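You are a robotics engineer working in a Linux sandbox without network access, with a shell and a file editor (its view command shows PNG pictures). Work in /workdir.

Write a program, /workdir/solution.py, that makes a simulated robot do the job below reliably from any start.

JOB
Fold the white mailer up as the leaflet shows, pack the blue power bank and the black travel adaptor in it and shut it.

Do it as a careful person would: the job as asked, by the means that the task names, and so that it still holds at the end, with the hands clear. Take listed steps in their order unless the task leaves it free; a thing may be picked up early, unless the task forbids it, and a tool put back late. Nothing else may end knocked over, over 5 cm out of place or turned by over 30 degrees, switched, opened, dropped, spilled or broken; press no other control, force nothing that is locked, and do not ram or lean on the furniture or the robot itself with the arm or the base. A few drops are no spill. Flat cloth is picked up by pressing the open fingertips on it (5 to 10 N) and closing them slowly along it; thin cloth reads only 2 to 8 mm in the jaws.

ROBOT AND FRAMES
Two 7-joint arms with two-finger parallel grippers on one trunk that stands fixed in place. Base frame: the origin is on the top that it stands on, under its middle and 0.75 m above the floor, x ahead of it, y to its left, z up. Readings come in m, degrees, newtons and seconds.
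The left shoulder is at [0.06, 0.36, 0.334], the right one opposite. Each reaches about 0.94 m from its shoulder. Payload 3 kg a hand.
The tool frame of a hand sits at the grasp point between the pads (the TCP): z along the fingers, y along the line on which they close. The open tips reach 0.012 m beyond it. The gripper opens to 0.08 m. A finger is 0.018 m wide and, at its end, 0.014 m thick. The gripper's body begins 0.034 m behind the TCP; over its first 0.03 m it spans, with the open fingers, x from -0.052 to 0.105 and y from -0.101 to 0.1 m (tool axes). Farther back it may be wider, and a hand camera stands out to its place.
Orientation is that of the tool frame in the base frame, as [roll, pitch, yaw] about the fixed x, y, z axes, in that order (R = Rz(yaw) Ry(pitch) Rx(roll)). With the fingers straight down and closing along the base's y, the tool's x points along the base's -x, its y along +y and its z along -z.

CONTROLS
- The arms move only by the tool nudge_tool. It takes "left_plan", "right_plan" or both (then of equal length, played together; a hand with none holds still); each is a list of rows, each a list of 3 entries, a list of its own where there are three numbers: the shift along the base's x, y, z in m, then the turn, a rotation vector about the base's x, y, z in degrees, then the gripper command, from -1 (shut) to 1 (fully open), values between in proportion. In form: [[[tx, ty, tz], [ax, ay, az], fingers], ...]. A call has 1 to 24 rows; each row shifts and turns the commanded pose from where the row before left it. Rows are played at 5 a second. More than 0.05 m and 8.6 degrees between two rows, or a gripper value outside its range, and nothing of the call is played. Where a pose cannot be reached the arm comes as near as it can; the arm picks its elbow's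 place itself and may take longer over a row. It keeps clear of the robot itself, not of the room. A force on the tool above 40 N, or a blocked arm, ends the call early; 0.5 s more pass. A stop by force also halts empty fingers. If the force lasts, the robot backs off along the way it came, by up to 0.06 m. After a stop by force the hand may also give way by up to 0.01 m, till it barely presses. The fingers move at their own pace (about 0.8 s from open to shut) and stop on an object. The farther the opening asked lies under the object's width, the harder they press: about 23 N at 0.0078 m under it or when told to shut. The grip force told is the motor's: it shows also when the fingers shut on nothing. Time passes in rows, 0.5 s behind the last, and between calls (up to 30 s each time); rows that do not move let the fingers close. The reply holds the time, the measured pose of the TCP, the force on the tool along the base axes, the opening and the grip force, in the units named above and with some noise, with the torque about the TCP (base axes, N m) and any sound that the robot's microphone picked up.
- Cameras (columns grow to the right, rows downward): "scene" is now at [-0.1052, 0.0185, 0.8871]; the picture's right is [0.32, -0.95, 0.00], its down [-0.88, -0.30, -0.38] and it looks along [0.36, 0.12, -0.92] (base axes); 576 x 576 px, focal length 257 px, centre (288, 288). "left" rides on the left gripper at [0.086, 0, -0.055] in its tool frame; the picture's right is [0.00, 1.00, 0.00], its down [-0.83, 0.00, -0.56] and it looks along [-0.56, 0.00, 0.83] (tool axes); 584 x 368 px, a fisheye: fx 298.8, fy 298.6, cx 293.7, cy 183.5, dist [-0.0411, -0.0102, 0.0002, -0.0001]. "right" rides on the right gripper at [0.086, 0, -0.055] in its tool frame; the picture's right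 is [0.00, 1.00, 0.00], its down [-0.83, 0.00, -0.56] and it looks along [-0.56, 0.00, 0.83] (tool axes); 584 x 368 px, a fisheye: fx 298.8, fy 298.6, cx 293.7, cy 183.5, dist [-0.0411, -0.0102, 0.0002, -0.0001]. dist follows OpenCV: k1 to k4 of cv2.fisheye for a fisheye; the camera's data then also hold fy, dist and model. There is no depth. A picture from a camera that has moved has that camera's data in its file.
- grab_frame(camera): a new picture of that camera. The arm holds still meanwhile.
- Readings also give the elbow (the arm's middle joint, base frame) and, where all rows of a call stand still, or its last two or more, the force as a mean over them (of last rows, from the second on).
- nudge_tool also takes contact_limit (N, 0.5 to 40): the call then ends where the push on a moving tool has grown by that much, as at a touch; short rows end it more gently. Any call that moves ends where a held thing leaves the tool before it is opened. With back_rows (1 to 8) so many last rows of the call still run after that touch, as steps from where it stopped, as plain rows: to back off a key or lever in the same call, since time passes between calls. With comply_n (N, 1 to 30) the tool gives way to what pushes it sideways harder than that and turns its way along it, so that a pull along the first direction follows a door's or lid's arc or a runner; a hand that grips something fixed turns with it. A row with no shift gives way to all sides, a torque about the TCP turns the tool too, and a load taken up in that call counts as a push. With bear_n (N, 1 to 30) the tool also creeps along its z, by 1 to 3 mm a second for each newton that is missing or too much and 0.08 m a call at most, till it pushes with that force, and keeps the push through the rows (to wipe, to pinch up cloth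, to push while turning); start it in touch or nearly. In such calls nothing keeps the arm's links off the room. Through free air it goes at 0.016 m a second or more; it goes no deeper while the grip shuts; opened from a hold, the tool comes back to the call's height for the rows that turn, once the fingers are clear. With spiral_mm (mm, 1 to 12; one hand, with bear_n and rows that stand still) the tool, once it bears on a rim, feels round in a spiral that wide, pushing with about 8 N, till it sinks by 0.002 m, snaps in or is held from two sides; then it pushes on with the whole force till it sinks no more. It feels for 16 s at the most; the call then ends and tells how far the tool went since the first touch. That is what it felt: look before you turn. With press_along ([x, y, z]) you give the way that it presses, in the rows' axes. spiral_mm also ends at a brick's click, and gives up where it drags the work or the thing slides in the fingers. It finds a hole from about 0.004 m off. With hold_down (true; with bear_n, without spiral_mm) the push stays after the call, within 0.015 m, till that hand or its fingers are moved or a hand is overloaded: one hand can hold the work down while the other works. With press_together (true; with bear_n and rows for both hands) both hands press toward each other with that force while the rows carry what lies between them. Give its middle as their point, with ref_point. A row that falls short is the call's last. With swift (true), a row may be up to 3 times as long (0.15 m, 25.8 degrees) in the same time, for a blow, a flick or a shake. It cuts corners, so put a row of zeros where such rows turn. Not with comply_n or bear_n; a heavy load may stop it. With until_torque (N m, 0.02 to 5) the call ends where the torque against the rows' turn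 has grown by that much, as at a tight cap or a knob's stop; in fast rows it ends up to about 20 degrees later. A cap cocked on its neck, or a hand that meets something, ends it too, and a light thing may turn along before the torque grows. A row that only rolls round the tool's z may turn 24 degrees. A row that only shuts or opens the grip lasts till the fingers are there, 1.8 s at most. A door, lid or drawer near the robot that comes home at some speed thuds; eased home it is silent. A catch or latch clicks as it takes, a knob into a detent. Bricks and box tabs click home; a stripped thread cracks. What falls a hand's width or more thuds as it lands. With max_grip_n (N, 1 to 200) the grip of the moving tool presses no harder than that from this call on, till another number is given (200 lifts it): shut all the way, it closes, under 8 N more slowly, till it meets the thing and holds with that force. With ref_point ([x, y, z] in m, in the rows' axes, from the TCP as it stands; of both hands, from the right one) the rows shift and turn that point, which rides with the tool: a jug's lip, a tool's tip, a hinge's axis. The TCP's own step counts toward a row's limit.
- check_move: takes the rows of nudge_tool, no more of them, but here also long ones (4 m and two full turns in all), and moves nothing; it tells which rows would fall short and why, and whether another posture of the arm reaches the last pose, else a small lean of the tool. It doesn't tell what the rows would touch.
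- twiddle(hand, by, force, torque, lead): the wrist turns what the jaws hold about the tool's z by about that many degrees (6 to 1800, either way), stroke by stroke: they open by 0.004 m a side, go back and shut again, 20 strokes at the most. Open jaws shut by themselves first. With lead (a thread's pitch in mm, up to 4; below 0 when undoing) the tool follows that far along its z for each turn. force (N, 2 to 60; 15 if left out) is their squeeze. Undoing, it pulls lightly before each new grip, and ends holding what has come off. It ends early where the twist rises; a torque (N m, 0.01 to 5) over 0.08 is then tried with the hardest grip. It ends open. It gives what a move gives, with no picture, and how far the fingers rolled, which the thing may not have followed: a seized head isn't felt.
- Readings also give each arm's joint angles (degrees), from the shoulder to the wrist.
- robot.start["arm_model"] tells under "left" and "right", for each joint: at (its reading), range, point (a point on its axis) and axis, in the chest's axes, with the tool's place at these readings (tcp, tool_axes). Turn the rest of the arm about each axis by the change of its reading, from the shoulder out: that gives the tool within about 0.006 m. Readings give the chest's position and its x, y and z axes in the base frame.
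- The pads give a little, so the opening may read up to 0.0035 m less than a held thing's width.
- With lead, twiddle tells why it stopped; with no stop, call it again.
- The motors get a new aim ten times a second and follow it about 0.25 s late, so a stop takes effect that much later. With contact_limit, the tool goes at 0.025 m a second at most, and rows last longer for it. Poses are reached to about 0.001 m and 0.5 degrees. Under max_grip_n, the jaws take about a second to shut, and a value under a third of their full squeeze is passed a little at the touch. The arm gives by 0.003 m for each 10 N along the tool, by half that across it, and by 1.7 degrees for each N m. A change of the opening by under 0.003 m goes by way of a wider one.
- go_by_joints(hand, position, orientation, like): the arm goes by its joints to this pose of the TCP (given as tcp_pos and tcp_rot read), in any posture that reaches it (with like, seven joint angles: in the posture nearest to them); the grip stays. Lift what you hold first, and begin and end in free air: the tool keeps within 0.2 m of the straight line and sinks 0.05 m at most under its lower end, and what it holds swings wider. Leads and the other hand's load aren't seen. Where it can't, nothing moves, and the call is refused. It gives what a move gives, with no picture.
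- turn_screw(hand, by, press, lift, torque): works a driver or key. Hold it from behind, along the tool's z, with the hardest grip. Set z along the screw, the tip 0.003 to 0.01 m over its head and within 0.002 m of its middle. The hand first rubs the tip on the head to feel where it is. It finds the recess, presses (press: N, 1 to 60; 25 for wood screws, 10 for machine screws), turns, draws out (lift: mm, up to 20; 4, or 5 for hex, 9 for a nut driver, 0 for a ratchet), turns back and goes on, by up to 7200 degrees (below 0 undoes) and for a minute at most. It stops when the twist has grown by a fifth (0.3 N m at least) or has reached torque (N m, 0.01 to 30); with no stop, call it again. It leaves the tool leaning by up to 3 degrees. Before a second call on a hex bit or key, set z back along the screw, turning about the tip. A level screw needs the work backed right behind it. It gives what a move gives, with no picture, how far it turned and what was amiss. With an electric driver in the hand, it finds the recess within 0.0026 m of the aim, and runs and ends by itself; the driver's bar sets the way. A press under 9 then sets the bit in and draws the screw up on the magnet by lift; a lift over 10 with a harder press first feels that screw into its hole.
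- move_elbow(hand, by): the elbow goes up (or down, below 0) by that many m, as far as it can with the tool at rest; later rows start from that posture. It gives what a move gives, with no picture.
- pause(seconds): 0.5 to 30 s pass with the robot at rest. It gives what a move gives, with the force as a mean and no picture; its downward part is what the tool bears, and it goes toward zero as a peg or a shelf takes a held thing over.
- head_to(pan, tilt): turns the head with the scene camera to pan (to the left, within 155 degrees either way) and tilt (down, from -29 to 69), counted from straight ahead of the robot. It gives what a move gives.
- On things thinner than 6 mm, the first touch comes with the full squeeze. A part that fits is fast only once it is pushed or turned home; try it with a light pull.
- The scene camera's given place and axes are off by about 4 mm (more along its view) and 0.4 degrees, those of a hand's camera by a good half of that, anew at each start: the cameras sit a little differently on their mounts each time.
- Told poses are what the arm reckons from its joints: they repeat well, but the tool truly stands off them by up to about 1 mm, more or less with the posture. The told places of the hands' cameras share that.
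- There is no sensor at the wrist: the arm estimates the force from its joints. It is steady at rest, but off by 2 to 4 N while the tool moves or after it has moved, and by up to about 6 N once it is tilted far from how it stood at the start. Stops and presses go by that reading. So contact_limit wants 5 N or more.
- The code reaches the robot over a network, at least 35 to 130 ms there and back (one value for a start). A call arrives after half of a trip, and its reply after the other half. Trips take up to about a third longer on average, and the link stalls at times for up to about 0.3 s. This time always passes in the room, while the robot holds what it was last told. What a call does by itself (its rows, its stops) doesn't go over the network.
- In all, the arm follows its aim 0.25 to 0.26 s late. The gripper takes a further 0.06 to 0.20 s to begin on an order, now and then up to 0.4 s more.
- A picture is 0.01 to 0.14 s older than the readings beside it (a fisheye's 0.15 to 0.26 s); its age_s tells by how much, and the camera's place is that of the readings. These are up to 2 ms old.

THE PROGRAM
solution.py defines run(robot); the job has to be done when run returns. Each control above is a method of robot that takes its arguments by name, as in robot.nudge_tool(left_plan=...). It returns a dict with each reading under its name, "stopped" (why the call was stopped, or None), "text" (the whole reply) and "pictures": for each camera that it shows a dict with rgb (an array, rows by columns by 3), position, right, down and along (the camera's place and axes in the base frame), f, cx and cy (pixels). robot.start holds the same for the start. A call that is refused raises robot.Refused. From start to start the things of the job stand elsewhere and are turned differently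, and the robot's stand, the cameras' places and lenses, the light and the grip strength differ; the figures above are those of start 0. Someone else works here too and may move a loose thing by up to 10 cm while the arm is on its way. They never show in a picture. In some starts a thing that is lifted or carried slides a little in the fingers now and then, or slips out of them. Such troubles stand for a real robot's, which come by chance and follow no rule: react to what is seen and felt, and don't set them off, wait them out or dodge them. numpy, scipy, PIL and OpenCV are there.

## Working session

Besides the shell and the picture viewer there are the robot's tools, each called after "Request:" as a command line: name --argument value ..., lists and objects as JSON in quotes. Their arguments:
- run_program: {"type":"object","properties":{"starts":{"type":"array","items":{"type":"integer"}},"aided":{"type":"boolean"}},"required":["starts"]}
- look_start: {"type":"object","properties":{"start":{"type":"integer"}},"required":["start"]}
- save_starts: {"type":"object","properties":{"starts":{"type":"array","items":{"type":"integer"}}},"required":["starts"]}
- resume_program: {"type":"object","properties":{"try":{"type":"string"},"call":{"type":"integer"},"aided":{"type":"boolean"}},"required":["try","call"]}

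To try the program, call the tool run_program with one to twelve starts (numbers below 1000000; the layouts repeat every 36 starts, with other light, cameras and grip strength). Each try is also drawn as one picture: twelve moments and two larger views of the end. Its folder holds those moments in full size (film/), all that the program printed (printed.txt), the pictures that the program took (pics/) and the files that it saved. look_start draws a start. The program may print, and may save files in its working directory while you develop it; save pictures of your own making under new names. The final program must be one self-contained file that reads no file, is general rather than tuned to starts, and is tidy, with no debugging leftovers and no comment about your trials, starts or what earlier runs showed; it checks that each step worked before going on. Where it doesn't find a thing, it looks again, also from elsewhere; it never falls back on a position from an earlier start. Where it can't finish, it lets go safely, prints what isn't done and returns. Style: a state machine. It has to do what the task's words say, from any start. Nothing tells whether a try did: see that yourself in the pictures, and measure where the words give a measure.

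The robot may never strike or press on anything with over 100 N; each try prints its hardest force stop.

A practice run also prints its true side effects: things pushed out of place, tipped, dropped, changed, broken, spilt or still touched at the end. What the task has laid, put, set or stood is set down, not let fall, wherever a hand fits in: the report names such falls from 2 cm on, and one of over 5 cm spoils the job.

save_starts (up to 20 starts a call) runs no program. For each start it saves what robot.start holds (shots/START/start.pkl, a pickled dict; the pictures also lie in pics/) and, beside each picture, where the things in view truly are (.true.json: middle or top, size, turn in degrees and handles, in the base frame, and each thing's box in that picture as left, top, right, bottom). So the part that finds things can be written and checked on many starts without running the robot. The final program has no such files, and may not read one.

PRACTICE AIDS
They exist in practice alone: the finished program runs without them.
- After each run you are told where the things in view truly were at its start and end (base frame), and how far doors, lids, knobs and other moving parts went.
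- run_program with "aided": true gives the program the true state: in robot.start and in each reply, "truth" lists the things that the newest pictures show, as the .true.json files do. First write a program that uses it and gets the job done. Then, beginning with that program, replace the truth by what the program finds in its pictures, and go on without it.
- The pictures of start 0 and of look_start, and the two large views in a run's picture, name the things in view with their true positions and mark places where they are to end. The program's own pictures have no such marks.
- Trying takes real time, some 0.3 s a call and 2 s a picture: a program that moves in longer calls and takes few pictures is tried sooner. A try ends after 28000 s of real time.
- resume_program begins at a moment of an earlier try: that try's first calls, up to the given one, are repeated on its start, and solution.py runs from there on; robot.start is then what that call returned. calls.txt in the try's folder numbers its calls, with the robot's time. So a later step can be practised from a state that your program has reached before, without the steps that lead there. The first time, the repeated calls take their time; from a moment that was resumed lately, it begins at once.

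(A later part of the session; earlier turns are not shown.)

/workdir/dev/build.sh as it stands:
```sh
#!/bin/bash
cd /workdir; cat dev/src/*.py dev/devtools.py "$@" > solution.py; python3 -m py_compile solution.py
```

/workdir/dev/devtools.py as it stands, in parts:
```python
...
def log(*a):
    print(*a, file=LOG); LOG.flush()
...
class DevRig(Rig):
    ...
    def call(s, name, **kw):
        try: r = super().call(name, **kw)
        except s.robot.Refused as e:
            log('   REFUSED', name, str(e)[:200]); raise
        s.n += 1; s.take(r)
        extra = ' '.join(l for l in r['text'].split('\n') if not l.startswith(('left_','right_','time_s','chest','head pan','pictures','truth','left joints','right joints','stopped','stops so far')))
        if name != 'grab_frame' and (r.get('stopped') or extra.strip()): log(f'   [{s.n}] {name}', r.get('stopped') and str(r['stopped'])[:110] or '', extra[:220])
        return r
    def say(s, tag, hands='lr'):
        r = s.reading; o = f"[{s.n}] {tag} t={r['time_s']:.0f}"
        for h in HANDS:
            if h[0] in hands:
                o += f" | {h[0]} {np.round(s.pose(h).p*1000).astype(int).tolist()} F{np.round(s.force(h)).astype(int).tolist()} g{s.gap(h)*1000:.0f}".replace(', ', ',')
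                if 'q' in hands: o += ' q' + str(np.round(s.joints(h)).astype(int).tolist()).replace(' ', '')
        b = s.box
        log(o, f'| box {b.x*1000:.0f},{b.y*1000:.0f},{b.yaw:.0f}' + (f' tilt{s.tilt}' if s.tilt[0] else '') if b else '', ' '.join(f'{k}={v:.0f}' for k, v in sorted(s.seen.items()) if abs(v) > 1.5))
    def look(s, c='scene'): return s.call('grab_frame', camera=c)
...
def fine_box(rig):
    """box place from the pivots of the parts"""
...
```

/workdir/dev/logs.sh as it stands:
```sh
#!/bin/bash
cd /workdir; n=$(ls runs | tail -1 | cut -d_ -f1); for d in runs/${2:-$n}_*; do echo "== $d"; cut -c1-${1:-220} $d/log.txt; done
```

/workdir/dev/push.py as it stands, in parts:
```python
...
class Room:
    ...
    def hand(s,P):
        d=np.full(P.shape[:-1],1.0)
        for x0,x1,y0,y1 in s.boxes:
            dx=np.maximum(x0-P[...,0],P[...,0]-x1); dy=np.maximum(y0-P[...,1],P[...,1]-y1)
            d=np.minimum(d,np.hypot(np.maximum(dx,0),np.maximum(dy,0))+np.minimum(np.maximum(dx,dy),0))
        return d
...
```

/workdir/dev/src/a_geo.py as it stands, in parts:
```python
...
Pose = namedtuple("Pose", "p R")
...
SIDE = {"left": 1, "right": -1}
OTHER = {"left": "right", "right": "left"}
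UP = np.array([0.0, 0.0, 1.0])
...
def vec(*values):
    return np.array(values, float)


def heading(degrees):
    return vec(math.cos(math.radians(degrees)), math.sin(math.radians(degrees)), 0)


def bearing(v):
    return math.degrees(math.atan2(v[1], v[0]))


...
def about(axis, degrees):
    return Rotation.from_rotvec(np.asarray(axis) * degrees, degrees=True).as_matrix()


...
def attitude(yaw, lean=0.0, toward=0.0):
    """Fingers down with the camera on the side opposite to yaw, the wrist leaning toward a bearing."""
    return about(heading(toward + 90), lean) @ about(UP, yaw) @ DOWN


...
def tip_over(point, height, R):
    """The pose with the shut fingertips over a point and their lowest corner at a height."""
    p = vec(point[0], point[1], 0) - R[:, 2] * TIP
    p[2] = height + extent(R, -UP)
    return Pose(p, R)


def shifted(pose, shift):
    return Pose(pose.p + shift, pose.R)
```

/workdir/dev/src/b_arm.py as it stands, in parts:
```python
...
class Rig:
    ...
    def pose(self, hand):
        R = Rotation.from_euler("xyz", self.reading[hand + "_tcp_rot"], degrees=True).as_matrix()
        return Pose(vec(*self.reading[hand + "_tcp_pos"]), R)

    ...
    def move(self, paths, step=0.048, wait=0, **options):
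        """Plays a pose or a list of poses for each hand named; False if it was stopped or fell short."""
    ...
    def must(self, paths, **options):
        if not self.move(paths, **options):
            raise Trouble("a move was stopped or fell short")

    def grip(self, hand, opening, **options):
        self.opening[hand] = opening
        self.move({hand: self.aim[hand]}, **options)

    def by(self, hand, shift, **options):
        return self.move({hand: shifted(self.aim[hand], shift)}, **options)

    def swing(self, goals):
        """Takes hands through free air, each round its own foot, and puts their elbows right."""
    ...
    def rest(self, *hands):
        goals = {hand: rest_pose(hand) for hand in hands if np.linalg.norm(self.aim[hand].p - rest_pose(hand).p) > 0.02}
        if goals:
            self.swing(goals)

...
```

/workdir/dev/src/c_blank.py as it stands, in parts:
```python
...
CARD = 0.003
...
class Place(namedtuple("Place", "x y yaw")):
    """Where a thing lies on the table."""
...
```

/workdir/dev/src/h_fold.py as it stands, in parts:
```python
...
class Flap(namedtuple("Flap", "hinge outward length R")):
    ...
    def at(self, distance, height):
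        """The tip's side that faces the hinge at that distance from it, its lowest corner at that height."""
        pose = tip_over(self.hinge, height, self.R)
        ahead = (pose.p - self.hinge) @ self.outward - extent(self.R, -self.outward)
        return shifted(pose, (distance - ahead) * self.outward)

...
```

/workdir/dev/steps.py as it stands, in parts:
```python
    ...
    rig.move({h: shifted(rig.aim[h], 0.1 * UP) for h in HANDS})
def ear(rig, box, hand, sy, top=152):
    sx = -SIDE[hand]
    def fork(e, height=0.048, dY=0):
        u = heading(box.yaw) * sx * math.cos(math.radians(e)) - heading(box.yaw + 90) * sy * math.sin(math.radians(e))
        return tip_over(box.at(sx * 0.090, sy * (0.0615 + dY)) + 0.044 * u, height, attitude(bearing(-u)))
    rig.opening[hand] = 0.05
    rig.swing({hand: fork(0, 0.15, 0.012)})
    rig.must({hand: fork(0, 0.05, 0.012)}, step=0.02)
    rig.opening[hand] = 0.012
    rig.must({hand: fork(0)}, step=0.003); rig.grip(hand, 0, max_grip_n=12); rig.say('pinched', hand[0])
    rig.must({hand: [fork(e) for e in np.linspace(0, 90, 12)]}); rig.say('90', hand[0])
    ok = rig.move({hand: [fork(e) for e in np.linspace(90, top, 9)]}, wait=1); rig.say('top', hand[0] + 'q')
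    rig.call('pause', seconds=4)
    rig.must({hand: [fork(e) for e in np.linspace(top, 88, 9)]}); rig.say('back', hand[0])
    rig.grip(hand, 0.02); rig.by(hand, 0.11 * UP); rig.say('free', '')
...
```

Request:
resume_program --try "036_start9" --call 111 --aided true

```text
start 9: the program ran to its end; ended at 373 s after 74 calls; force stops 0; side effects: post box left front ear is still touched; post box right roll is still touched; post box right inner is still touched; picture: runs/037_start9/film.png
truly, at the start (base frame, m): white mailer middle [0.078, 0.155, 0.002], turned -91.0 degrees; blue power bank middle [0.261, 0.551, 0.011], turned 72.0 degrees; white mailer inside top [0.082, 0.155, 0.003], turned -91.0 degrees; black travel adaptor middle [0.256, -0.165, 0.013], turned 87.0 degrees; yellow long-sleeved t-shirt middle [0.565, 0.044, 0.024], its own corners (two of the hem, then the upper outer ends) [[0.627, 0.084, 0.009], [0.631, 0.043, 0.006], [0.601, -0.035, 0.008], [0.488, 0.052, 0.006]], the middle of its top edge [0.589, -0.039, 0.006], 18% lying open; red t-shirt middle [0.552, 0.34, 0.023], its own corners (two of the hem, then the upper outer ends) [[0.636, 0.308, 0.007], [0.553, 0.295, 0.026], [0.521, 0.387, 0.006], [0.629, 0.224, 0.006]], the middle of its top edge [0.461, 0.346, 0.008], 25% lying open; laundry tray middle [0.56, 0.19, 0.02], turned -90.0 degrees; white mailer tuck flap middle [0.365, 0.149, 0.002], turned to -0.0 degrees (shut 90.0, open 0.0); mailer leaflet middle [0.591, 0.748, 0.133], turned -91.0 degrees; white mailer left lid wing middle [0.275, 0.26, 0.002], turned to 0.0 degrees (shut 90.0, open 0.0); white mailer right lid wing middle [0.27, 0.041, 0.002], turned to 0.0 degrees (shut 90.0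, open 0.0); white mailer lid middle [0.272, 0.151, 0.002], turned to -0.0 degrees (shut 90.0, open 0.0); white mailer left back ear middle [0.177, 0.271, 0.002], turned to 0.0 degrees (shut 90.0, open 0.0); white mailer left inner wall middle [0.082, 0.364, 0.002], turned to 0.0 degrees (shut 90.0, open 0.0); white mailer right back ear middle [0.171, 0.035, 0.002], turned to 0.0 degrees (shut 90.0, open 0.0)
truly, at the end (base frame, m): white mailer middle [0.306, -0.021, 0.002], turned -90.0 degrees; blue power bank middle [0.261, 0.551, 0.011], turned 72.0 degrees; white mailer right wall top middle [0.306, -0.19, 0.002], turned to 0.0 degrees (shut 90.0, open 0.0); white mailer left front ear middle [0.269, 0.058, 0.037], turned to 115.2 degrees (shut 90.0, open 0.0); white mailer right inner wall middle [0.307, -0.23, 0.002], turned to 0.5 degrees (shut 90.0, open 0.0); white mailer right outer wall middle [0.306, -0.151, 0.002], turned to -0.8 degrees (shut 90.0, open 0.0); white mailer front wall middle [0.244, -0.021, 0.038], turned to 89.6 degrees (shut 90.0, open 0.0); white mailer left outer wall middle [0.305, 0.109, 0.002], turned to 0.4 degrees (shut 90.0, open 0.0); white mailer right front ear middle [0.272, -0.113, 0.038], turned to 85.7 degrees (shut 90.0, open 0.0); white mailer right back ear middle [0.351, -0.112, 0.044], turned to 86.3 degrees (shut 90.0, open 0.0); white mailer left back ear middle [0.377, 0.097, 0.035], turned to -1.1 degrees (shut 90.0, open 0.0); white mailer left wall top middle [0.305, 0.149, 0.002], turned to -0.2 degrees (shut 90.0, open 0.0); white mailer back wall middle [0.378, -0.02, 0.037], turned to 73.4 degrees (shut 90.0, open 0.0); white mailer left inner wall middle [0.305, 0.189, 0.002], turned to 0.3 degrees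 (shut 90.0, open 0.0); white mailer lid middle [0.447, -0.02, 0.058], turned to -86.6 degrees (shut 90.0, open 0.0); white mailer right lid wing middle [0.453, -0.108, 0.084], turned to 75.7 degrees (shut 90.0, open 0.0)
truly, parts that move: white mailer tuck flap turns from 90 (shut) to 0 (open) degrees: -0 at the start, -0 to 93 on the way, 92.6 at the end; white mailer left lid wing turns from 90 (shut) to 0 (open) degrees: 0 at the start, 0 to 87 on the way, 86.7 at the end; white mailer right lid wing turns from 90 (shut) to 0 (open) degrees: 0 at the start, 0 to 91.2 on the way, 75.7 at the end; white mailer lid turns from 90 (shut) to 0 (open) degrees: -0 at the start, -136.8 to -0 on the way, -86.6 at the end; white mailer left back ear turns from 90 (shut) to 0 (open) degrees: 0 at the start, -3.1 to 0.3 on the way, -1.1 at the end; white mailer left inner wall turns from 90 (shut) to 0 (open) degrees: 0 at the start, 0 to 0.3 on the way, 0.3 at the end; white mailer right back ear turns from 90 (shut) to 0 (open) degrees: 0 at the start, -3.1 to 148.1 on the way, 86.3 at the end; white mailer front wall turns from 90 (shut) to 0 (open) degrees: 0 at the start, 0 to 134.1 on the way, 89.6 at the end
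```

```bash
cd /workdir; dev/logs.sh
```

```text
== runs/037_start9
[1] slid t=222 | r [449,-117,101] F[1,1,0] g3 | box 304,-35,-90 B=73 L=-73 T=93 lw=87 rw=90
[5] look t=226 | box 304,-35,-90 lw=87 rw=89
Place(x=0.304, y=-0.035, yaw=-90.0)
[6] over t=231 | l [345,80,117] F[-1,2,0] g70 q[41,1,3,158,-8,18,-128] | r [151,-59,113] F[1,0,1] g0 q[58,-10,18,171,9,19,-22] | box 304,-35,-90 B=70 L=-74 T=93 lw=87 rw=89
[8] hold t=235 | l [346,80,16] F[-3,5,15] g70 | box 304,-35,-90 B=70 L=-74 T=93 lw=87
[9] pushed t=236 | l [346,80,16] F[-1,3,14] g70 | r [158,-60,12] F[-4,0,0] g0 | box 305,-35,-90 B=69 L=-74 T=93 lw=87
[10] lift t=239 | r [177,-61,61] F[-2,0,-2] g0 | box 307,-36,-89 B=69 F=41 L=-74 T=93 lw=87
[11] rest t=241 | r [151,-60,24] F[2,0,0] g0 | box 307,-36,-89 B=69 F=15 L=-74 T=93 lw=87
[12] 100 t=244 | r [235,-60,73] F[-2,1,0] g0 | box 308,-36,-89 B=69 F=93 L=-74 lw=87
[13] 120 t=245 | r [256,-59,68] F[0,1,2] g0 | box 308,-36,-89 B=69 F=114 L=-74 lw=87
[14] 130 t=246 | r [264,-59,62] F[-1,0,1] g0 | box 308,-36,-89 B=69 F=124 L=-74 lw=87
[15] 136 t=247 | r [269,-60,58] F[-1,1,3] g0 | box 308,-36,-89 B=69 F=130 L=-74 lw=87
[16] 140 t=248 | r [272,-60,56] F[0,1,4] g0 | box 308,-36,-89 B=69 F=134 L=-74 lw=87
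[17] held t=253 | r [272,-60,56] F[0,1,4] g0 | box 308,-36,-89 B=69 F=134 L=-74 lw=87
[18] back t=255 | r [201,-60,69] F[1,0,1] g0 | box 308,-36,-89 B=69 F=78 L=-74 lw=87
[20] 120 t=259 | r [255,-59,67] F[0,0,2] g0 | box 308,-36,-89 B=69 F=114 L=-74 lw=87
[21] 130 t=260 | r [264,-58,62] F[0,1,2] g0 | box 308,-36,-89 B=69 F=124 L=-74 lw=87
[22] 136 t=261 | r [269,-59,58] F[-1,1,2] g0 | box 308,-36,-89 B=69 F=130 L=-74 lw=87
[23] 140 t=262 | r [271,-59,55] F[0,0,3] g0 | box 308,-36,-89 B=69 F=134 L=-74 lw=87
[24] held t=266 | r [271,-59,55] F[0,0,2] g0 | box 308,-36,-89 B=69 F=134 L=-74 lw=87
[25] back t=269 | r [201,-58,69] F[1,0,1] g0 | box 308,-36,-89 B=69 F=79 L=-74 lw=87
[28] look t=275 | box 307,-36,-89 lw=87 rw=88
[32] carried t=282 | l [305,135,15] F[-1,0,5] g60 | box 306,-21,-90 B=68 F=79 L=-76 T=93 lw=87
Place(x=0.306, y=-0.021, yaw=-90.0)
[38] hold t=292 | l [302,159,15] F[-2,0,10] g70 q[39,18,-4,166,-19,-4,-36] | box 305,-21,-90 B=68 F=79 L=-76 lw=87
[42] pinched t=299 | r [244,-154,61] F[0,0,0] g3 | box 306,-21,-90 B=68 F=90 lw=87
[43] 90 t=302 | r [287,-110,61] F[2,-1,0] g3 | box 306,-21,-90 B=68 F=90 rfe=90 rw=88
[44] top t=304 | r [266,-73,63] F[5,-8,7] g4 q[-85,-10,147,162,29,11,-207] | box 306,-20,-90 B=68 F=88 L=-76 rfe=148
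[46] back t=311 | r [287,-112,62] F[2,0,0] g3 | box 305,-20,-90 B=68 F=90 rfe=88 rw=88
[48] free t=314 | box 305,-20,-90 B=68 F=79 lw=87 rfe=86 rw=88
[53] pinched t=327 | r [368,-155,61] F[1,-1,-1] g3 | box 305,-20,-90 B=89 L=-90 rfe=86 rw=88
[54] 90 t=330 | r [323,-111,61] F[0,-1,4] g3 | box 306,-21,-90 B=90 F=79 rbe=90 rfe=86 rw=81
[55] top t=333 | r [346,-73,62] F[-2,-3,5] g3 q[74,14,-24,153,24,15,89] | box 306,-21,-90 B=87 F=79 L=-89 rbe=148 rfe=86 rw=76
[57] back t=340 | r [323,-112,62] F[1,-1,4] g3 | box 306,-21,-90 B=90 F=79 rbe=88 rfe=86 rw=76
[59] free t=342 | box 306,-21,-90 B=74 F=79 L=-87 rbe=86 rfe=86 rw=76
Place(x=0.306, y=-0.021, yaw=-90.0)
[66] hold t=355 | r [301,-201,15] F[-1,-1,15] g70 q[-65,-37,124,161,96,31,-122] | box 306,-21,-90 B=74 F=79 L=-87 T=93 rbe=86 rfe=86 rw=76
[70] pinched t=363 | l [244,114,62] F[-1,5,4] g3 | box 306,-21,-90 B=74 F=90 rbe=86 rfe=86 rw=76
[71] 90 t=366 | l [289,69,62] F[1,2,0] g3 | box 306,-21,-90 B=73 F=90 lfe=90 lw=87 rbe=86 rfe=86
   [72] nudge_tool  left hand out of reach, approached as far as the arm can: row 5 (row 5: the arm would meet the other arm; short by 0.004 m and 5.0 degrees)
[72] top t=368 | l [285,50,63] F[3,0,1] g3 q[9,14,37,156,-37,14,-124] | box 306,-21,-90 B=73 F=90 lfe=115 lw=87 rbe=86 rfe=86
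   [74] nudge_tool  left hand out of reach, approached as far as the arm can: row 1 (row 1: the arm would meet the other arm; short by 0.006 m and 7.0 degrees)
Traceback (most recent call last):
  File "solution.py", line 747, in run
    try: experiment(robot)
         ~~~~~~~~~~^^^^^^^
  File "solution.py", line 841, in experiment
    ears(rig); rig.look(); rig.say('look', '')
    ~~~~^^^^^
  File "solution.py", line 827, in ears
    for sy in (-1, 1): ear(rig, box, hand, sy)
                       ~~~^^^^^^^^^^^^^^^^^^^^
  File "solution.py", line 818, in ear
    rig.must({hand: [fork(e) for e in np.linspace(top, 88, 9)]}); rig.say('back', hand[0])
    ~~~~~~~~^^^^^^^^^^^^^^^^^^^^^^^^^^^^^^^^^^^^^^^^^^^^^^^^^^^^
  File "solution.py", line 243, in must
    raise Trouble("a move was stopped or fell short")
<run_path>.Trouble: a move was stopped or fell short
```

```bash
cd /workdir; sed -n 168,178p runs/037_start9/calls.txt; cat >> dev/steps.py <<'EOF'
def chain(o, s, a):
    """point on the outside of the inner wall, a from its hinge"""
    d = lambda t: vec(math.cos(math.radians(t)), math.sin(math.radians(t)))
    return vec(0.093, 0.0015) + 0.073 * d(o) + 0.007 * d(o + s / 2) + a * d(o + s) + 0.0015 * d(o + s - 90)
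def wall(rig, box, hand):
    sx = -SIDE[hand]; R = attitude(box.yaw + 90); Y = -0.005
    def face(X, z): return tip_over(box.at(sx * (X + 0.0145 + rig.opening[hand] / 2), Y), z, R)
    def edge(o, s, ov, bias=0.0):
        X, z = chain(o, s, 0.07 - (ov if o + s > 90 else 0)); return face(X - bias, z - (ov if o + s <= 90 else 0))
    rig.opening[hand] = 0
    rig.swing({hand: face(0.248, 0.1)}); rig.say('over', hand[0] + 'q')
    rig.must({hand: face(0.248, 0.005)}, step=0.02)
    rig.must({hand: [face(0.248, -0.0005), face(0.240, -0.0005)]}, step=0.003); rig.say('pushed')
    rig.must({hand: [edge(o, 0.8 * o, 0.0005, 0.003) for o in (1, 2, 4, 6, 9, 12, 16, 20)]}); rig.say('20', hand[0])
    rig.must({hand: [edge(o, 0.8 * o, 0.0005, 0.003) for o in (25, 30, 35, 40, 45)]}, wait=5); rig.say('45', hand[0])
    rig.must({hand: [face(0.2, 0.11), face(0.255, 0.07)]}, step=0.015); rig.say('rest', hand[0])
    rig.opening[hand] = 0.065
    rig.must({hand: face(0.245, 0.07)}, step=0.008)
    rig.look(hand); rig.look()
    o0, s0 = rig.ang[hand[0] + 'o'], rig.ang[hand[0] + 't'] + rig.ang[hand[0] + 'i']; ov = 0.015
    rig.must({hand: edge(o0, s0, ov, -0.008)}, step=0.012); rig.say('behind', hand[0] + 'q')
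    rig.must({hand: [edge(o0, s0, ov, 0.001)] + [edge(o, s, ov, 0.001) for o, s in ((o0 + 2, s0 + 8), (26, 18), (32, 24), (38, 29), (45, 33), (52, 37))]}, step=0.01); rig.say('52,37', hand[0])
    for o, s in ((62, 41), (75, 46), (87, 55), (90, 70), (90, 80), (90, 90)):
        rig.must({hand: edge(o, s, ov)}, step=0.006, wait=1); rig.say('%d,%d' % (o, s), hand[0])
    rig.look(hand); rig.look()
    rig.must({hand: face(0.033, 0.063)}, step=0.004, wait=1); rig.say('down', hand[0])
    for op in (0.058, 0.052, 0.048):
        rig.opening[hand] = op; rig.must({hand: face(0.033, 0.063)}, wait=1)
    rig.say('outer in', hand[0])
    rig.must({hand: face(0.033, 0.038)}, step=0.004, wait=1); rig.say('deep', hand[0])
    for op in (0.04, 0.032, 0.024, 0.016):
        rig.opening[hand] = op; rig.must({hand: face(0.095 - op - 0.0145, 0.038)}, wait=2); rig.say('op %.3f' % op, hand[0])
    rig.opening[hand] = 0; rig.must({hand: tip_over(box.at(sx * 0.0895, Y), 0.038, R)}, wait=4); rig.say('shut', hand[0])
EOF
cat > dev/x8.py <<'EOF'
def experiment(robot):
    rig = DevRig(robot); rig.look(); rig.say('start', 'lrq'); box = fine_box(rig); log(box)
    def pinch(box, dY=0, z=0.056): return tip_over(box.at(-0.062, -0.0615 + dY), z, attitude(box.yaw))
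    rig.opening['left'] = 0.04
    rig.swing({'left': pinch(box, -0.007, 0.13)}); rig.must({'left': pinch(box, -0.007)}, step=0.02)
    rig.opening['left'] = 0.008; rig.must({'left': pinch(box)}, step=0.003); rig.grip('left', 0, max_grip_n=200); rig.say('pinched', 'lq')
    box = Place(0.31, 0.06, -90)
    rig.must({'left': pinch(box)}, step=0.008); rig.by('left', -0.001 * UP); rig.look(); rig.say('carried', 'lq')
    box = fine_box(rig); log(box)
    wall(rig, box, 'right')
EOF
dev/build.sh dev/steps.py dev/x8.py
```

```text
168 339.7 s nudge_tool
169 340.7 s nudge_tool
170 341.9 s nudge_tool
171 343.1 s nudge_tool
172 345.8 s nudge_tool
173 347.7 s go_by_joints
174 347.8 s grab_frame
175 351.0 s nudge_tool
176 353.4 s nudge_tool
177 354.9 s nudge_tool
178 357.7 s nudge_tool
```

Request:
resume_program --try "037_start9" --call 173 --aided true

```text
start 9: the program ran to its end; ended at 394 s after 32 calls; force stops 1, the hardest at 40 N; side effects: post box front is still touched; post box right side is still touched; post box right inner is still touched; picture: runs/038_start9/film.png
truly, at the start (base frame, m): white mailer middle [0.078, 0.155, 0.002], turned -91.0 degrees; blue power bank middle [0.261, 0.551, 0.011], turned 72.0 degrees; white mailer inside top [0.082, 0.155, 0.003], turned -91.0 degrees; black travel adaptor middle [0.256, -0.165, 0.013], turned 87.0 degrees; yellow long-sleeved t-shirt middle [0.565, 0.044, 0.024], its own corners (two of the hem, then the upper outer ends) [[0.627, 0.084, 0.009], [0.631, 0.043, 0.006], [0.601, -0.035, 0.008], [0.488, 0.052, 0.006]], the middle of its top edge [0.589, -0.039, 0.006], 18% lying open; red t-shirt middle [0.552, 0.34, 0.023], its own corners (two of the hem, then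 the upper outer ends) [[0.636, 0.308, 0.007], [0.553, 0.295, 0.026], [0.521, 0.387, 0.006], [0.629, 0.224, 0.006]], the middle of its top edge [0.461, 0.346, 0.008], 25% lying open; laundry tray middle [0.56, 0.19, 0.02], turned -90.0 degrees; white mailer tuck flap middle [0.365, 0.149, 0.002], turned to -0.0 degrees (shut 90.0, open 0.0); mailer leaflet middle [0.591, 0.748, 0.133], turned -91.0 degrees; white mailer left lid wing middle [0.275, 0.26, 0.002], turned to 0.0 degrees (shut 90.0, open 0.0); white mailer right lid wing middle [0.27, 0.041, 0.002], turned to 0.0 degrees (shut 90.0, open 0.0); white mailer lid middle [0.272, 0.151, 0.002], turned to -0.0 degrees (shut 90.0, open 0.0); white mailer left back ear middle [0.177, 0.271, 0.002], turned to 0.0 degrees (shut 90.0, open 0.0); white mailer left inner wall middle [0.082, 0.364, 0.002], turned to 0.0 degrees (shut 90.0, open 0.0); white mailer right back ear middle [0.171, 0.035, 0.002], turned to 0.0 degrees (shut 90.0, open 0.0)
truly, at the end (base frame, m): white mailer middle [0.312, 0.061, 0.002], turned -90.0 degrees; blue power bank middle [0.261, 0.551, 0.011], turned 72.0 degrees; white mailer inside top [0.316, 0.061, 0.003], turned -90.0 degrees; black travel adaptor middle [0.181, 0.719, 0.013], turned -18.0 degrees; white mailer right inner wall middle [0.312, 0.002, 0.065], turned to 79.8 degrees (shut 90.0, open 0.0); white mailer right wall top middle [0.312, -0.032, 0.077], turned to 37.2 degrees (shut 90.0, open 0.0); white mailer right outer wall middle [0.312, -0.033, 0.038], turned to 88.1 degrees (shut 90.0, open 0.0); white mailer right front ear middle [0.279, -0.029, 0.037], turned to 89.5 degrees (shut 90.0, open 0.0); white mailer left front ear middle [0.25, 0.179, 0.037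], turned to -0.1 degrees (shut 90.0, open 0.0); white mailer front wall middle [0.25, 0.061, 0.038], turned to 90.5 degrees (shut 90.0, open 0.0); white mailer left outer wall middle [0.311, 0.191, 0.002], turned to 0.3 degrees (shut 90.0, open 0.0); white mailer back wall middle [0.386, 0.062, 0.036], turned to 70.2 degrees (shut 90.0, open 0.0); white mailer left wall top middle [0.311, 0.231, 0.002], turned to -0.3 degrees (shut 90.0, open 0.0); white mailer left back ear middle [0.385, 0.179, 0.034], turned to -1.0 degrees (shut 90.0, open 0.0); white mailer lid middle [0.457, 0.062, 0.061], turned to -79.2 degrees (shut 90.0, open 0.0); white mailer left inner wall middle [0.311, 0.271, 0.002], turned to 0.2 degrees (shut 90.0, open 0.0)
truly, parts that move: white mailer tuck flap turns from 90 (shut) to 0 (open) degrees: -0 at the start, -0 to 93 on the way, 92.9 at the end; white mailer left lid wing turns from 90 (shut) to 0 (open) degrees: 0 at the start, 0 to 87 on the way, 86.6 at the end; white mailer right lid wing turns from 90 (shut) to 0 (open) degrees: 0 at the start, 0 to 89.9 on the way, 75.3 at the end; white mailer lid turns from 90 (shut) to 0 (open) degrees: -0 at the start, -90.2 to -0 on the way, -79.2 at the end; white mailer left back ear turns from 90 (shut) to 0 (open) degrees: 0 at the start, -1.2 to 0 on the way, -1 at the end; white mailer left inner wall turns from 90 (shut) to 0 (open) degrees: 0 at the start, 0 to 0.3 on the way, 0.2 at the end; white mailer right back ear turns from 90 (shut) to 0 (open) degrees: 0 at the start, -1.2 to 147.5 on the way, 98.3 at the end; white mailer back wall turns from 90 (shut) to 0 (open) degrees: 77.3 at the start, 67.5 to 89.7 on the way, 70.2 at the end
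```

```bash
cd /workdir; dev/logs.sh 250; ls runs/038_start9/pics
```

```text
== runs/038_start9
[1] start t=348 | l [420,360,262] F[0,1,-1] g70 q[-9,-28,10,158,6,50,-4] | r [420,-360,260] F[0,1,0] g20 q[0,-28,0,158,0,50,0] | box 306,-21,-90 lw=87 rbe=86 rw=75
Place(x=0.306, y=-0.021, yaw=-90.0)
[5] pinched t=355 | l [245,40,68] F[0,0,0] g3 q[30,9,26,160,-19,13,-17] | box 306,-21,-90 B=72 F=90 L=-84 lw=87 rbe=86 rfe=86
[8] carried t=358 | l [249,122,68] F[0,0,3] g3 q[20,2,28,172,-9,7,-32] | box 310,61,-90 B=72 F=90 L=-83 lw=87 rbe=86 rw=75
Place(x=np.float64(0.3104), y=np.float64(0.0608), yaw=-90.21351937760599)
[9] over t=360 | r [303,-202,112] F[1,0,0] g0 q[-4,-17,48,174,36,22,10] | box 310,61,-90 B=71 F=90 lw=87 rbe=86
[11] pushed t=364 | l [249,122,68] F[0,4,4] g3 | r [304,-195,12] F[0,-6,4] g0 | box 310,62,-90 B=70 F=90 rbe=86
[12] 20 t=367 | r [304,-177,81] F[3,-3,1] g0 | box 310,61,-90 B=70 F=90 L=-80 lw=87 rbe=86 ri=11 ro=16 rt=12
[13] 45 t=369 | r [304,-111,140] F[1,-2,2] g0 | box 310,61,-90 B=70 F=90 lw=87 rbe=86 ri=13 ro=44 rt=25 rw=75
[14] rest t=372 | r [304,-208,82] F[1,0,0] g0 | box 310,60,-90 B=70 F=90 rbe=86 ro=15 rt=8
[18] behind t=374 | r [304,-228,46] F[2,0,1] g65 q[-69,-21,120,166,82,18,-29] | box 310,60,-90 B=70 F=90 rfe=86 ro=15 rt=8
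[19] 52,37 t=378 | r [304,-129,132] F[1,-2,2] g65 | box 311,61,-90 B=70 F=90 rbe=86 rfe=87 ri=12 ro=53 rt=23 rw=75
[20] 62,41 t=380 | r [304,-104,139] F[1,-1,1] g65 | box 311,61,-90 B=70 F=90 rbe=86 rfe=88 ri=10 ro=66 rt=22 rw=75
[21] 75,46 t=382 | r [304,-70,139] F[1,0,2] g65 | box 311,61,-90 B=70 F=90 rbe=88 rfe=89 ri=6 ro=85 rt=17 rw=75
[22] 87,55 t=384 | r [304,-38,127] F[0,-3,1] g65 | box 311,61,-90 B=70 F=90 rbe=94 rfe=90 ri=13 ro=90 rt=35 rw=75
[23] 90,70 t=386 | r [304,-24,112] F[2,-2,2] g65 | box 311,62,-90 B=70 F=90 rbe=98 rfe=90 ri=13 ro=90 rt=54 rw=75
[24] 90,80 t=387 | r [304,-21,103] F[1,-1,3] g65 | box 311,62,-90 B=70 F=90 rbe=99 rfe=90 ri=19 ro=90 rt=58 rw=75
[25] 90,90 t=388 | r [304,-19,93] F[1,-2,3] g65 | box 311,62,-90 B=70 F=90 rbe=98 rfe=90 ri=35 ro=90 rt=54 rw=75
[28] down t=390 | r [305,-18,76] F[2,-1,5] g65 | box 311,62,-90 B=70 F=90 L=-80 rfe=90 ri=73 ro=90 rt=40 rw=75
[31] outer in t=393 | r [305,-12,75] F[0,-5,1] g50 | box 311,62,-90 B=70 F=90 L=-79 rfe=89 ri=76 ro=88 rt=39 rw=75
   [32] nudge_tool stopped in row 3 (left hand): the force on the tool passed its limit at 40 N (the readings are from after the  
Traceback (most recent call last):
  File "solution.py", line 747, in run
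    try: experiment(robot)
         ~~~~~~~~~~^^^^^^^
  File "solution.py", line 871, in experiment
    wall(rig, box, 'right')
    ~~~~^^^^^^^^^^^^^^^^^^^
  File "solution.py", line 858, in wall
    rig.must({hand: face(0.033, 0.038)}, step=0.004, wait=1); rig.say('deep', hand[0])
    ~~~~~~~~^^^^^^^^^^^^^^^^^^^^^^^^^^^^^^^^^^^^^^^^^^^^^^^^
  File "solution.py", line 243, in must
    raise Trouble("a move was stopped or fell short")
<run_path>.Trouble: a move was stopped or fell short

218_scene.json
218_scene.png
225_scene.json
225_scene.png
233_right.json
233_right.png
234_scene.json
234_scene.png
243_right.json
243_right.png
244_scene.json
244_scene.png
```

```bash
cd /workdir; python3 -c "
import cv2,numpy as np,glob
a=cv2.imread('runs/038_start9/pics/233_right.png');b=cv2.imread('runs/038_start9/pics/243_right.png')
f=sorted(glob.glob('runs/038_start9/film/*'));c=cv2.imread(f[-1]);print(c.shape,f)
d=cv2.imread('runs/038_start9/pics/244_scene.png')
h=c.shape[0]
c=cv2.resize(c[int(h*.25):int(h*.65),int(h*.3):int(h*.7)],(584,584),interpolation=cv2.INTER_CUBIC)
d=cv2.resize(d[144:374,173:403],(584,584),interpolation=cv2.INTER_CUBIC)
cv2.imwrite('tmp/a.png',np.vstack([np.hstack([a,b]),np.hstack([d,c])]))"
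```

```text
(400, 640, 3) ['runs/038_start9/film/00_217s.png', 'runs/038_start9/film/01_231s.png', 'runs/038_start9/film/02_244s.png', 'runs/038_start9/film/03_275s.png', 'runs/038_start9/film/04_290s.png', 'runs/038_start9/film/05_309s.png', 'runs/038_start9/film/06_327s.png', 'runs/038_start9/film/07_346s.png', 'runs/038_start9/film/08_348s.png', 'runs/038_start9/film/09_373s.png', 'runs/038_start9/film/10_388s.png', 'runs/038_start9/film/11_394s.png']
```

View /workdir/tmp/a.png

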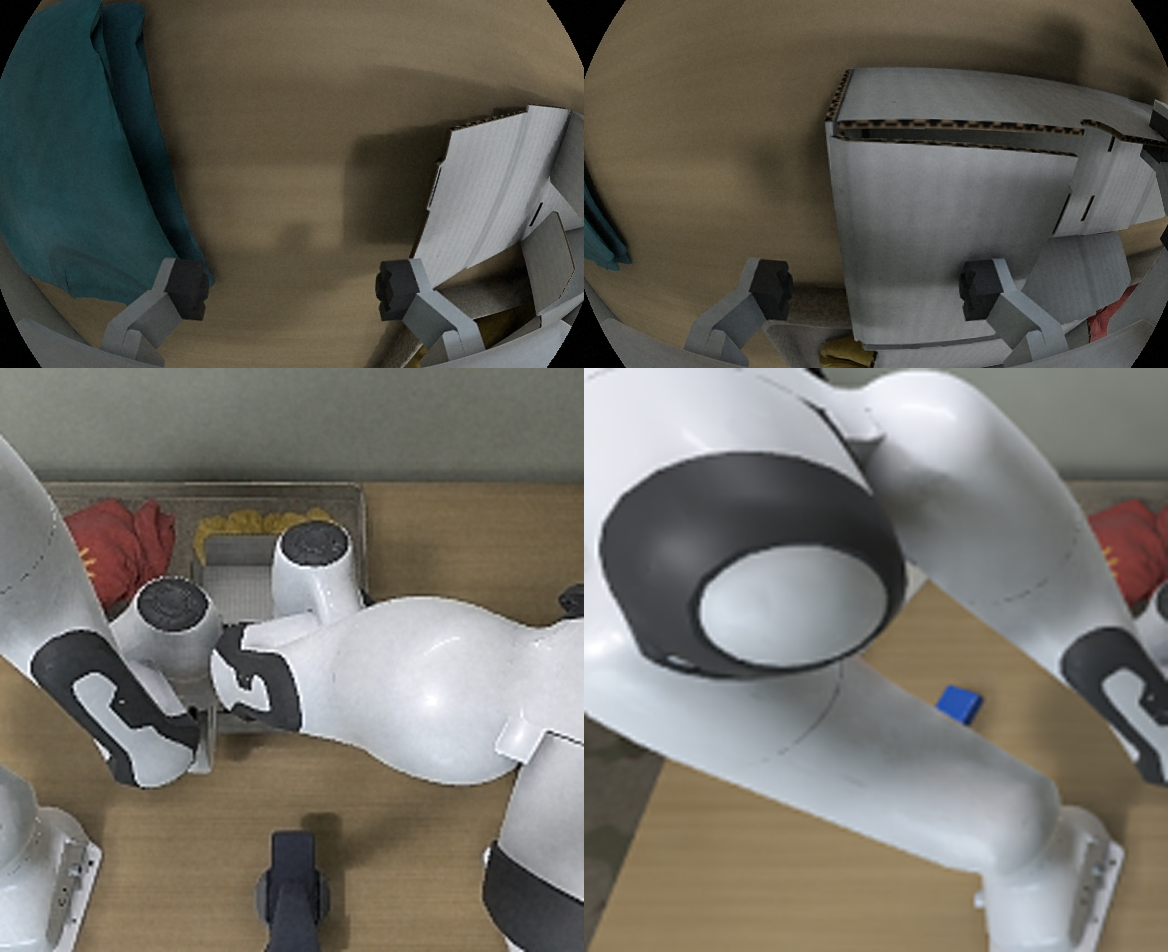

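```bash
cd /workdir; cat > dev/x9.py <<'EOF'
def experiment(robot):
    rig = DevRig(robot); hand = 'right'; box = Place(0.3104, 0.0608, -90.2); rig.opening['right'] = 0.065
    sx = 1; R = attitude(box.yaw + 90); Y = -0.005
    def face(X, z): return tip_over(box.at(sx * (X + 0.0145 + rig.opening[hand] / 2), Y), z, R)
    rig.call('move_elbow', hand='right', by=0.3); rig.say('elbow', 'lrq'); rig.look()
    for op in (0.058, 0.052, 0.048):
        rig.opening[hand] = op; rig.must({hand: face(0.033, 0.063)}, wait=1)
    rig.say('outer in')
    rig.must({hand: face(0.033, 0.05)}, step=0.004, wait=1); rig.say('deep')
    rig.must({hand: face(0.033, 0.038)}, step=0.004, wait=1); rig.say('deep')
    for op in (0.04, 0.032, 0.024, 0.016):
        rig.opening[hand] = op; rig.must({hand: face(0.095 - op - 0.0145, 0.038)}, wait=2); rig.say('op %.3f' % op)
    rig.look(hand); rig.look()
    rig.opening[hand] = 0; rig.must({hand: tip_over(box.at(sx * 0.0895, Y), 0.038, R)}, wait=4, max_grip_n=200); rig.say('shut'); log(rig.reading['text'][-600:])
    rig.look(hand); rig.look(); rig.say('look', '')
EOF
dev/build.sh dev/steps.py dev/x9.py
```

```text
(no output)
```

Request:
resume_program --try "038_start9" --call 201 --aided true

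```text
start 9: the program ran to its end; ended at 404 s after 16 calls; force stops 0; side effects: post box front is still touched; post box right side is still touched; post box right inner is still touched; post box does not stay where it was left; picture: runs/039_start9/film.png
truly, at the start (base frame, m): white mailer middle [0.078, 0.155, 0.002], turned -91.0 degrees; blue power bank middle [0.261, 0.551, 0.011], turned 72.0 degrees; white mailer inside top [0.082, 0.155, 0.003], turned -91.0 degrees; black travel adaptor middle [0.256, -0.165, 0.013], turned 87.0 degrees; yellow long-sleeved t-shirt middle [0.565, 0.044, 0.024], its own corners (two of the hem, then the upper outer ends) [[0.627, 0.084, 0.009], [0.631, 0.043, 0.006], [0.601, -0.035, 0.008], [0.488, 0.052, 0.006]], the middle of its top edge [0.589, -0.039, 0.006], 18% lying open; red t-shirt middle [0.552, 0.34, 0.023], its own corners (two of the hem, then the upper outer ends) [[0.636, 0.308, 0.007], [0.553, 0.295, 0.026], [0.521, 0.387, 0.006], [0.629, 0.224, 0.006]], the middle of its top edge [0.461, 0.346, 0.008], 25% lying open; laundry tray middle [0.56, 0.19, 0.02], turned -90.0 degrees; white mailer tuck flap middle [0.365, 0.149, 0.002], turned to -0.0 degrees (shut 90.0, open 0.0); mailer leaflet middle [0.591, 0.748, 0.133], turned -91.0 degrees; white mailer left lid wing middle [0.275, 0.26, 0.002], turned to 0.0 degrees (shut 90.0, open 0.0); white mailer right lid wing middle [0.27, 0.041, 0.002], turned to 0.0 degrees (shut 90.0, open 0.0); white mailer lid middle [0.272, 0.151, 0.002], turned to -0.0 degrees (shut 90.0, open 0.0); white mailer left back ear middle [0.177, 0.271, 0.002], turned to 0.0 degrees (shut 90.0, open 0.0); white mailer left inner wall middle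 [0.082, 0.364, 0.002], turned to 0.0 degrees (shut 90.0, open 0.0); white mailer right back ear middle [0.171, 0.035, 0.002], turned to 0.0 degrees (shut 90.0, open 0.0)
truly, at the end (base frame, m): white mailer middle [0.311, 0.055, 0.003], turned -91.0 degrees; blue power bank middle [0.261, 0.551, 0.011], turned 72.0 degrees; white mailer inside top [0.315, 0.055, 0.004], turned -91.0 degrees; black travel adaptor middle [0.181, 0.719, 0.013], turned -18.0 degrees; white mailer right inner wall middle [0.31, -0.011, 0.057], turned to 111.6 degrees (shut 90.0, open 0.0); white mailer right outer wall middle [0.309, -0.039, 0.039], turned to 89.7 degrees (shut 90.0, open 0.0); white mailer right wall top middle [0.31, -0.038, 0.078], turned to 22.8 degrees (shut 90.0, open 0.0); white mailer right front ear middle [0.275, -0.035, 0.039], turned to 89.6 degrees (shut 90.0, open 0.0); white mailer right back ear middle [0.356, -0.037, 0.044], turned to 89.4 degrees (shut 90.0, open 0.0); white mailer left front ear middle [0.252, 0.174, 0.039], turned to -0.1 degrees (shut 90.0, open 0.0); white mailer front wall middle [0.249, 0.056, 0.04], turned to 88.2 degrees (shut 90.0, open 0.0); white mailer back wall middle [0.385, 0.053, 0.037], turned to 71.6 degrees (shut 90.0, open 0.0); white mailer left outer wall middle [0.314, 0.185, 0.004], turned to 0.2 degrees (shut 90.0, open 0.0); white mailer left wall top middle [0.315, 0.225, 0.004], turned to -0.3 degrees (shut 90.0, open 0.0); white mailer left back ear middle [0.388, 0.17, 0.036], turned to -1.0 degrees (shut 90.0, open 0.0); white mailer right lid wing middle [0.458, -0.038, 0.088], turned to 75.3 degrees (shut 90.0, open 0.0)
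truly, parts that move: white mailer tuck flap turns from 90 (shut) to 0 (open) degrees: -0 at the start, -0 to -0 on the way, -0 at the end; white mailer left lid wing turns from 90 (shut) to 0 (open) degrees: 0 at the start, 0 to 86.7 on the way, 86.6 at the end; white mailer right lid wing turns from 90 (shut) to 0 (open) degrees: 0 at the start, 0 to 75.3 on the way, 75.3 at the end; white mailer lid turns from 90 (shut) to 0 (open) degrees: -0 at the start, -86.6 to -0 on the way, -82.9 at the end; white mailer left back ear turns from 90 (shut) to 0 (open) degrees: 0 at the start, -1.1 to 0 on the way, -1 at the end; white mailer left inner wall turns from 90 (shut) to 0 (open) degrees: 0 at the start, 0 to 0.2 on the way, 0.2 at the end; white mailer right back ear turns from 90 (shut) to 0 (open) degrees: 0 at the start, 0 to 99.1 on the way, 89.4 at the end; white mailer right inner wall turns from 90 (shut) to 0 (open) degrees: -0.1 at the start, -0.1 to 111.6 on the way, 111.6 at the end
```

```bash
cd /workdir; dev/logs.sh 250; ls runs/039_start9/pics
```

```text
== runs/039_start9
   [1] move_elbow  right hand out of reach, approached as far as the arm can: row 1
[1] elbow t=391 | l [249,122,68] F[0,1,1] g3 q[20,2,29,172,-8,6,-33] | r [305,-19,76] F[2,0,3] g65 q[-83,-15,143,151,29,19,34] | box 311,61,-90 B=70 F=90 rbe=94 rfe=90 ri=75 ro=90 rt=39 rw=75
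[5] outer in t=395 | l [249,122,68] F[-2,6,8] g3 | r [305,-13,74] F[1,-6,2] g50 | box 311,62,-90 B=70 F=90 rbe=89 rfe=89 ri=78 ro=88 rt=38 rw=75
[6] deep t=396 | l [250,122,68] F[1,4,4] g3 | r [305,-10,65] F[0,-6,10] g48 | box 311,61,-90 B=70 F=90 rbe=92 rfe=90 ri=94 ro=90 rt=30 rw=75
[7] deep t=398 | l [249,122,68] F[1,3,2] g3 | r [306,-9,59] F[0,-3,27] g48 | box 311,61,-90 B=70 F=90 rbe=92 rfe=94 ri=102 ro=90 rt=26 rw=75
[8] op 0.040 t=399 | l [249,122,68] F[3,-2,0] g3 | r [306,-10,58] F[1,3,22] g47 | box 311,61,-90 B=71 F=90 rbe=89 rfe=90 ri=106 ro=89 rt=24 rw=75
[9] op 0.032 t=400 | l [249,121,68] F[1,-4,0] g3 | r [306,-12,58] F[1,11,20] g47 | box 311,60,-90 B=71 F=90 rbe=89 rfe=90 ri=106 ro=89 rt=24 rw=75
[10] op 0.024 t=401 | l [250,119,69] F[2,-12,-3] g3 | r [305,-14,58] F[0,16,18] g47 | box 311,58,-90 tilt(1, 0.002) B=71 F=89 rbe=89 rfe=90 ri=107 ro=89 rt=24 rw=75
[11] op 0.016 t=402 | l [250,117,70] F[2,-17,-2] g3 | r [305,-17,58] F[-2,20,17] g48 | box 311,56,-91 tilt(1, 0.003) B=71 F=89 rbe=89 rfe=90 ri=107 ro=89 rt=24 rw=75
[14] shut t=404 | l [250,117,70] F[3,-20,-9] g3 | r [305,-20,58] F[-2,21,16] g41 | box 311,55,-91 tilt(1, 0.003) B=72 F=88 rbe=89 rfe=90 ri=112 ro=90 rt=23 rw=75
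0.3, 6.5, -31.7]
left_elbow: [0.1239, 0.2941, 0.647]
right_tcp_pos: [0.3047, -0.0196, 0.0578]
right_tcp_rot: [178.8, 0.2, 179.5]
right_contact_force: [-1.8, 21.3, 16.5]
right_mean force: [-1.68, 21.43, 16.64]
right_wrist_torque: [0.46, 0.22, -0.4]
right_finger_gap: 0.0414
right_grip_force: 41.6
right_joint angles: [-83.2, -19.5, 145.3, 149.5, 41.5, 17.2, 24.3]
right_elbow: [0.086, -0.186, 0.6091]
right joints allow a turn about the tool's z of: [100.0, -250.0]
chest position: [0.0001, 0.0, 0.334]
chest axes: [[1.0, 0.0, 0.0001], [0.0, 1.0, 0.0], [-0.0001, 0.0, 1.0]]
head pan, tilt: [0.0, 68.8]
[16] look t=404 | box 311,55,-91 tilt(1, 0.003) B=72 F=88 rbe=89 rfe=90 ri=112 ro=90 rt=23 rw=75
251_scene.json
251_scene.png
261_right.json
261_right.png
262_scene.json
262_scene.png
264_right.json
264_right.png
265_scene.json
265_scene.png
```

```bash
cd /workdir; python3 - <<'EOF'
s=open('dev/steps.py').read()
a=s.index('def ear(rig'); b=s.index('def chain(')
s=s[:a]+'''def press(rig, hand, pose, opening, depth=0.007):
    rig.opening[hand] = opening
    rig.swing({hand: shifted(pose, (0.115 - pose.p[2]) * UP)}); rig.must({hand: shifted(pose, 0.004 * UP)}, step=0.02)
    rig.must({hand: shifted(pose, -depth * UP)}, step=0.002); rig.say('hold', hand[0] + 'q')
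def carry(rig, hand, box, goal):
    turn = about(UP, goal.yaw - box.yaw); aim = rig.aim[hand]
    rig.must({hand: Pose(goal.at() + turn @ (aim.p - box.at()), turn @ aim.R)}, step=0.006, wait=1); rig.say('carried', hand[0] + 'q')
def ear(rig, box, hand, sy, top=153):
    sx = -SIDE[hand]
    def fork(e, height=0.048, dY=0):
        u = heading(box.yaw) * sx * math.cos(math.radians(e)) - heading(box.yaw + 90) * sy * math.sin(math.radians(e))
        return tip_over(box.at(sx * 0.090, sy * (0.0615 + dY)) + 0.044 * u, height, attitude(bearing(-u), 13 * (sy > 0), bearing(u)))
    rig.opening[hand] = 0.05
    rig.swing({hand: fork(0, 0.13, 0.012)})
    rig.must({hand: fork(0, 0.05, 0.012)}, step=0.02)
    rig.opening[hand] = 0.012
    rig.must({hand: fork(0)}, step=0.003); rig.grip(hand, 0, max_grip_n=12); rig.say('pinched', hand[0] + 'q')
    rig.must({hand: [fork(e) for e in np.linspace(0, 90, 12)]}); rig.say('90', hand[0] + 'q')
    ok = rig.move({hand: [fork(e) for e in np.linspace(90, top, 9)]}, wait=1); rig.say('top', hand[0] + 'q')
    rig.call('pause', seconds=4)
    rig.must({hand: [fork(e) for e in np.linspace(top, 88, 9)]}); rig.say('back', hand[0])
    rig.grip(hand, 0.02, max_grip_n=200); rig.by(hand, 0.09 * UP); rig.say('free', '')
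def ears(rig):
    for hand in ('right', 'left'):
        other = OTHER[hand]; rig.look(); box = fine_box(rig); log(box); sx = -SIDE[hand]
        press(rig, other, tip_over(box.at(-sx * 0.175, -0.012), CARD, attitude(box.yaw + 90 - 90 * sx)), 0.055)
        goal = Place(0.325, sx * 0.012, -90); carry(rig, other, box, goal)
        rig.look(); box = fine_box(rig); log(box)
        for sy in (-1, 1): ear(rig, box, hand, sy)
        rig.rest(hand)
        carry(rig, other, box, Place(0.30, 0.03, -90))
        rig.by(other, 0.12 * UP); rig.rest(other)
'''+s[b:]
open('dev/steps.py','w').write(s)
EOF
cat > dev/x7.py <<'EOF'
def experiment(robot):
    rig = DevRig(robot)
    ears(rig); rig.look(); rig.say('look', '')
    box = fine_box(rig); log(box)
    def grab(gap, Y, z):
        rig.opening['left'] = gap; return tip_over(box.at(-0.092, Y), z, attitude(box.yaw))
    rig.swing({'left': grab(0.044, 0.004, 0.16)}); rig.must({'left': grab(0.044, 0.004, 0.08)}, step=0.02); rig.say('over', 'lq')
    for gap, Y, z in ((0.044, 0.004, 0.070), (0.036, 0.003, 0.068), (0.028, 0.002, 0.066), (0.02, 0.001, 0.063), (0.012, 0, 0.06), (0.006, 0, 0.057), (0.006, 0, 0.055)):
        rig.must({'left': grab(gap, Y, z)}, step=0.002, wait=1); rig.say('grab', 'l')
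    rig.look('left'); rig.look('right'); rig.look()
EOF
dev/build.sh dev/steps.py dev/x7.py; sed -n 136,141p runs/037_start9/calls.txt
```

```text
136 268.8 s nudge_tool
137 270.1 s nudge_tool
138 275.1 s nudge_tool
139 275.2 s grab_frame
140 277.2 s nudge_tool
141 278.8 s nudge_tool
```

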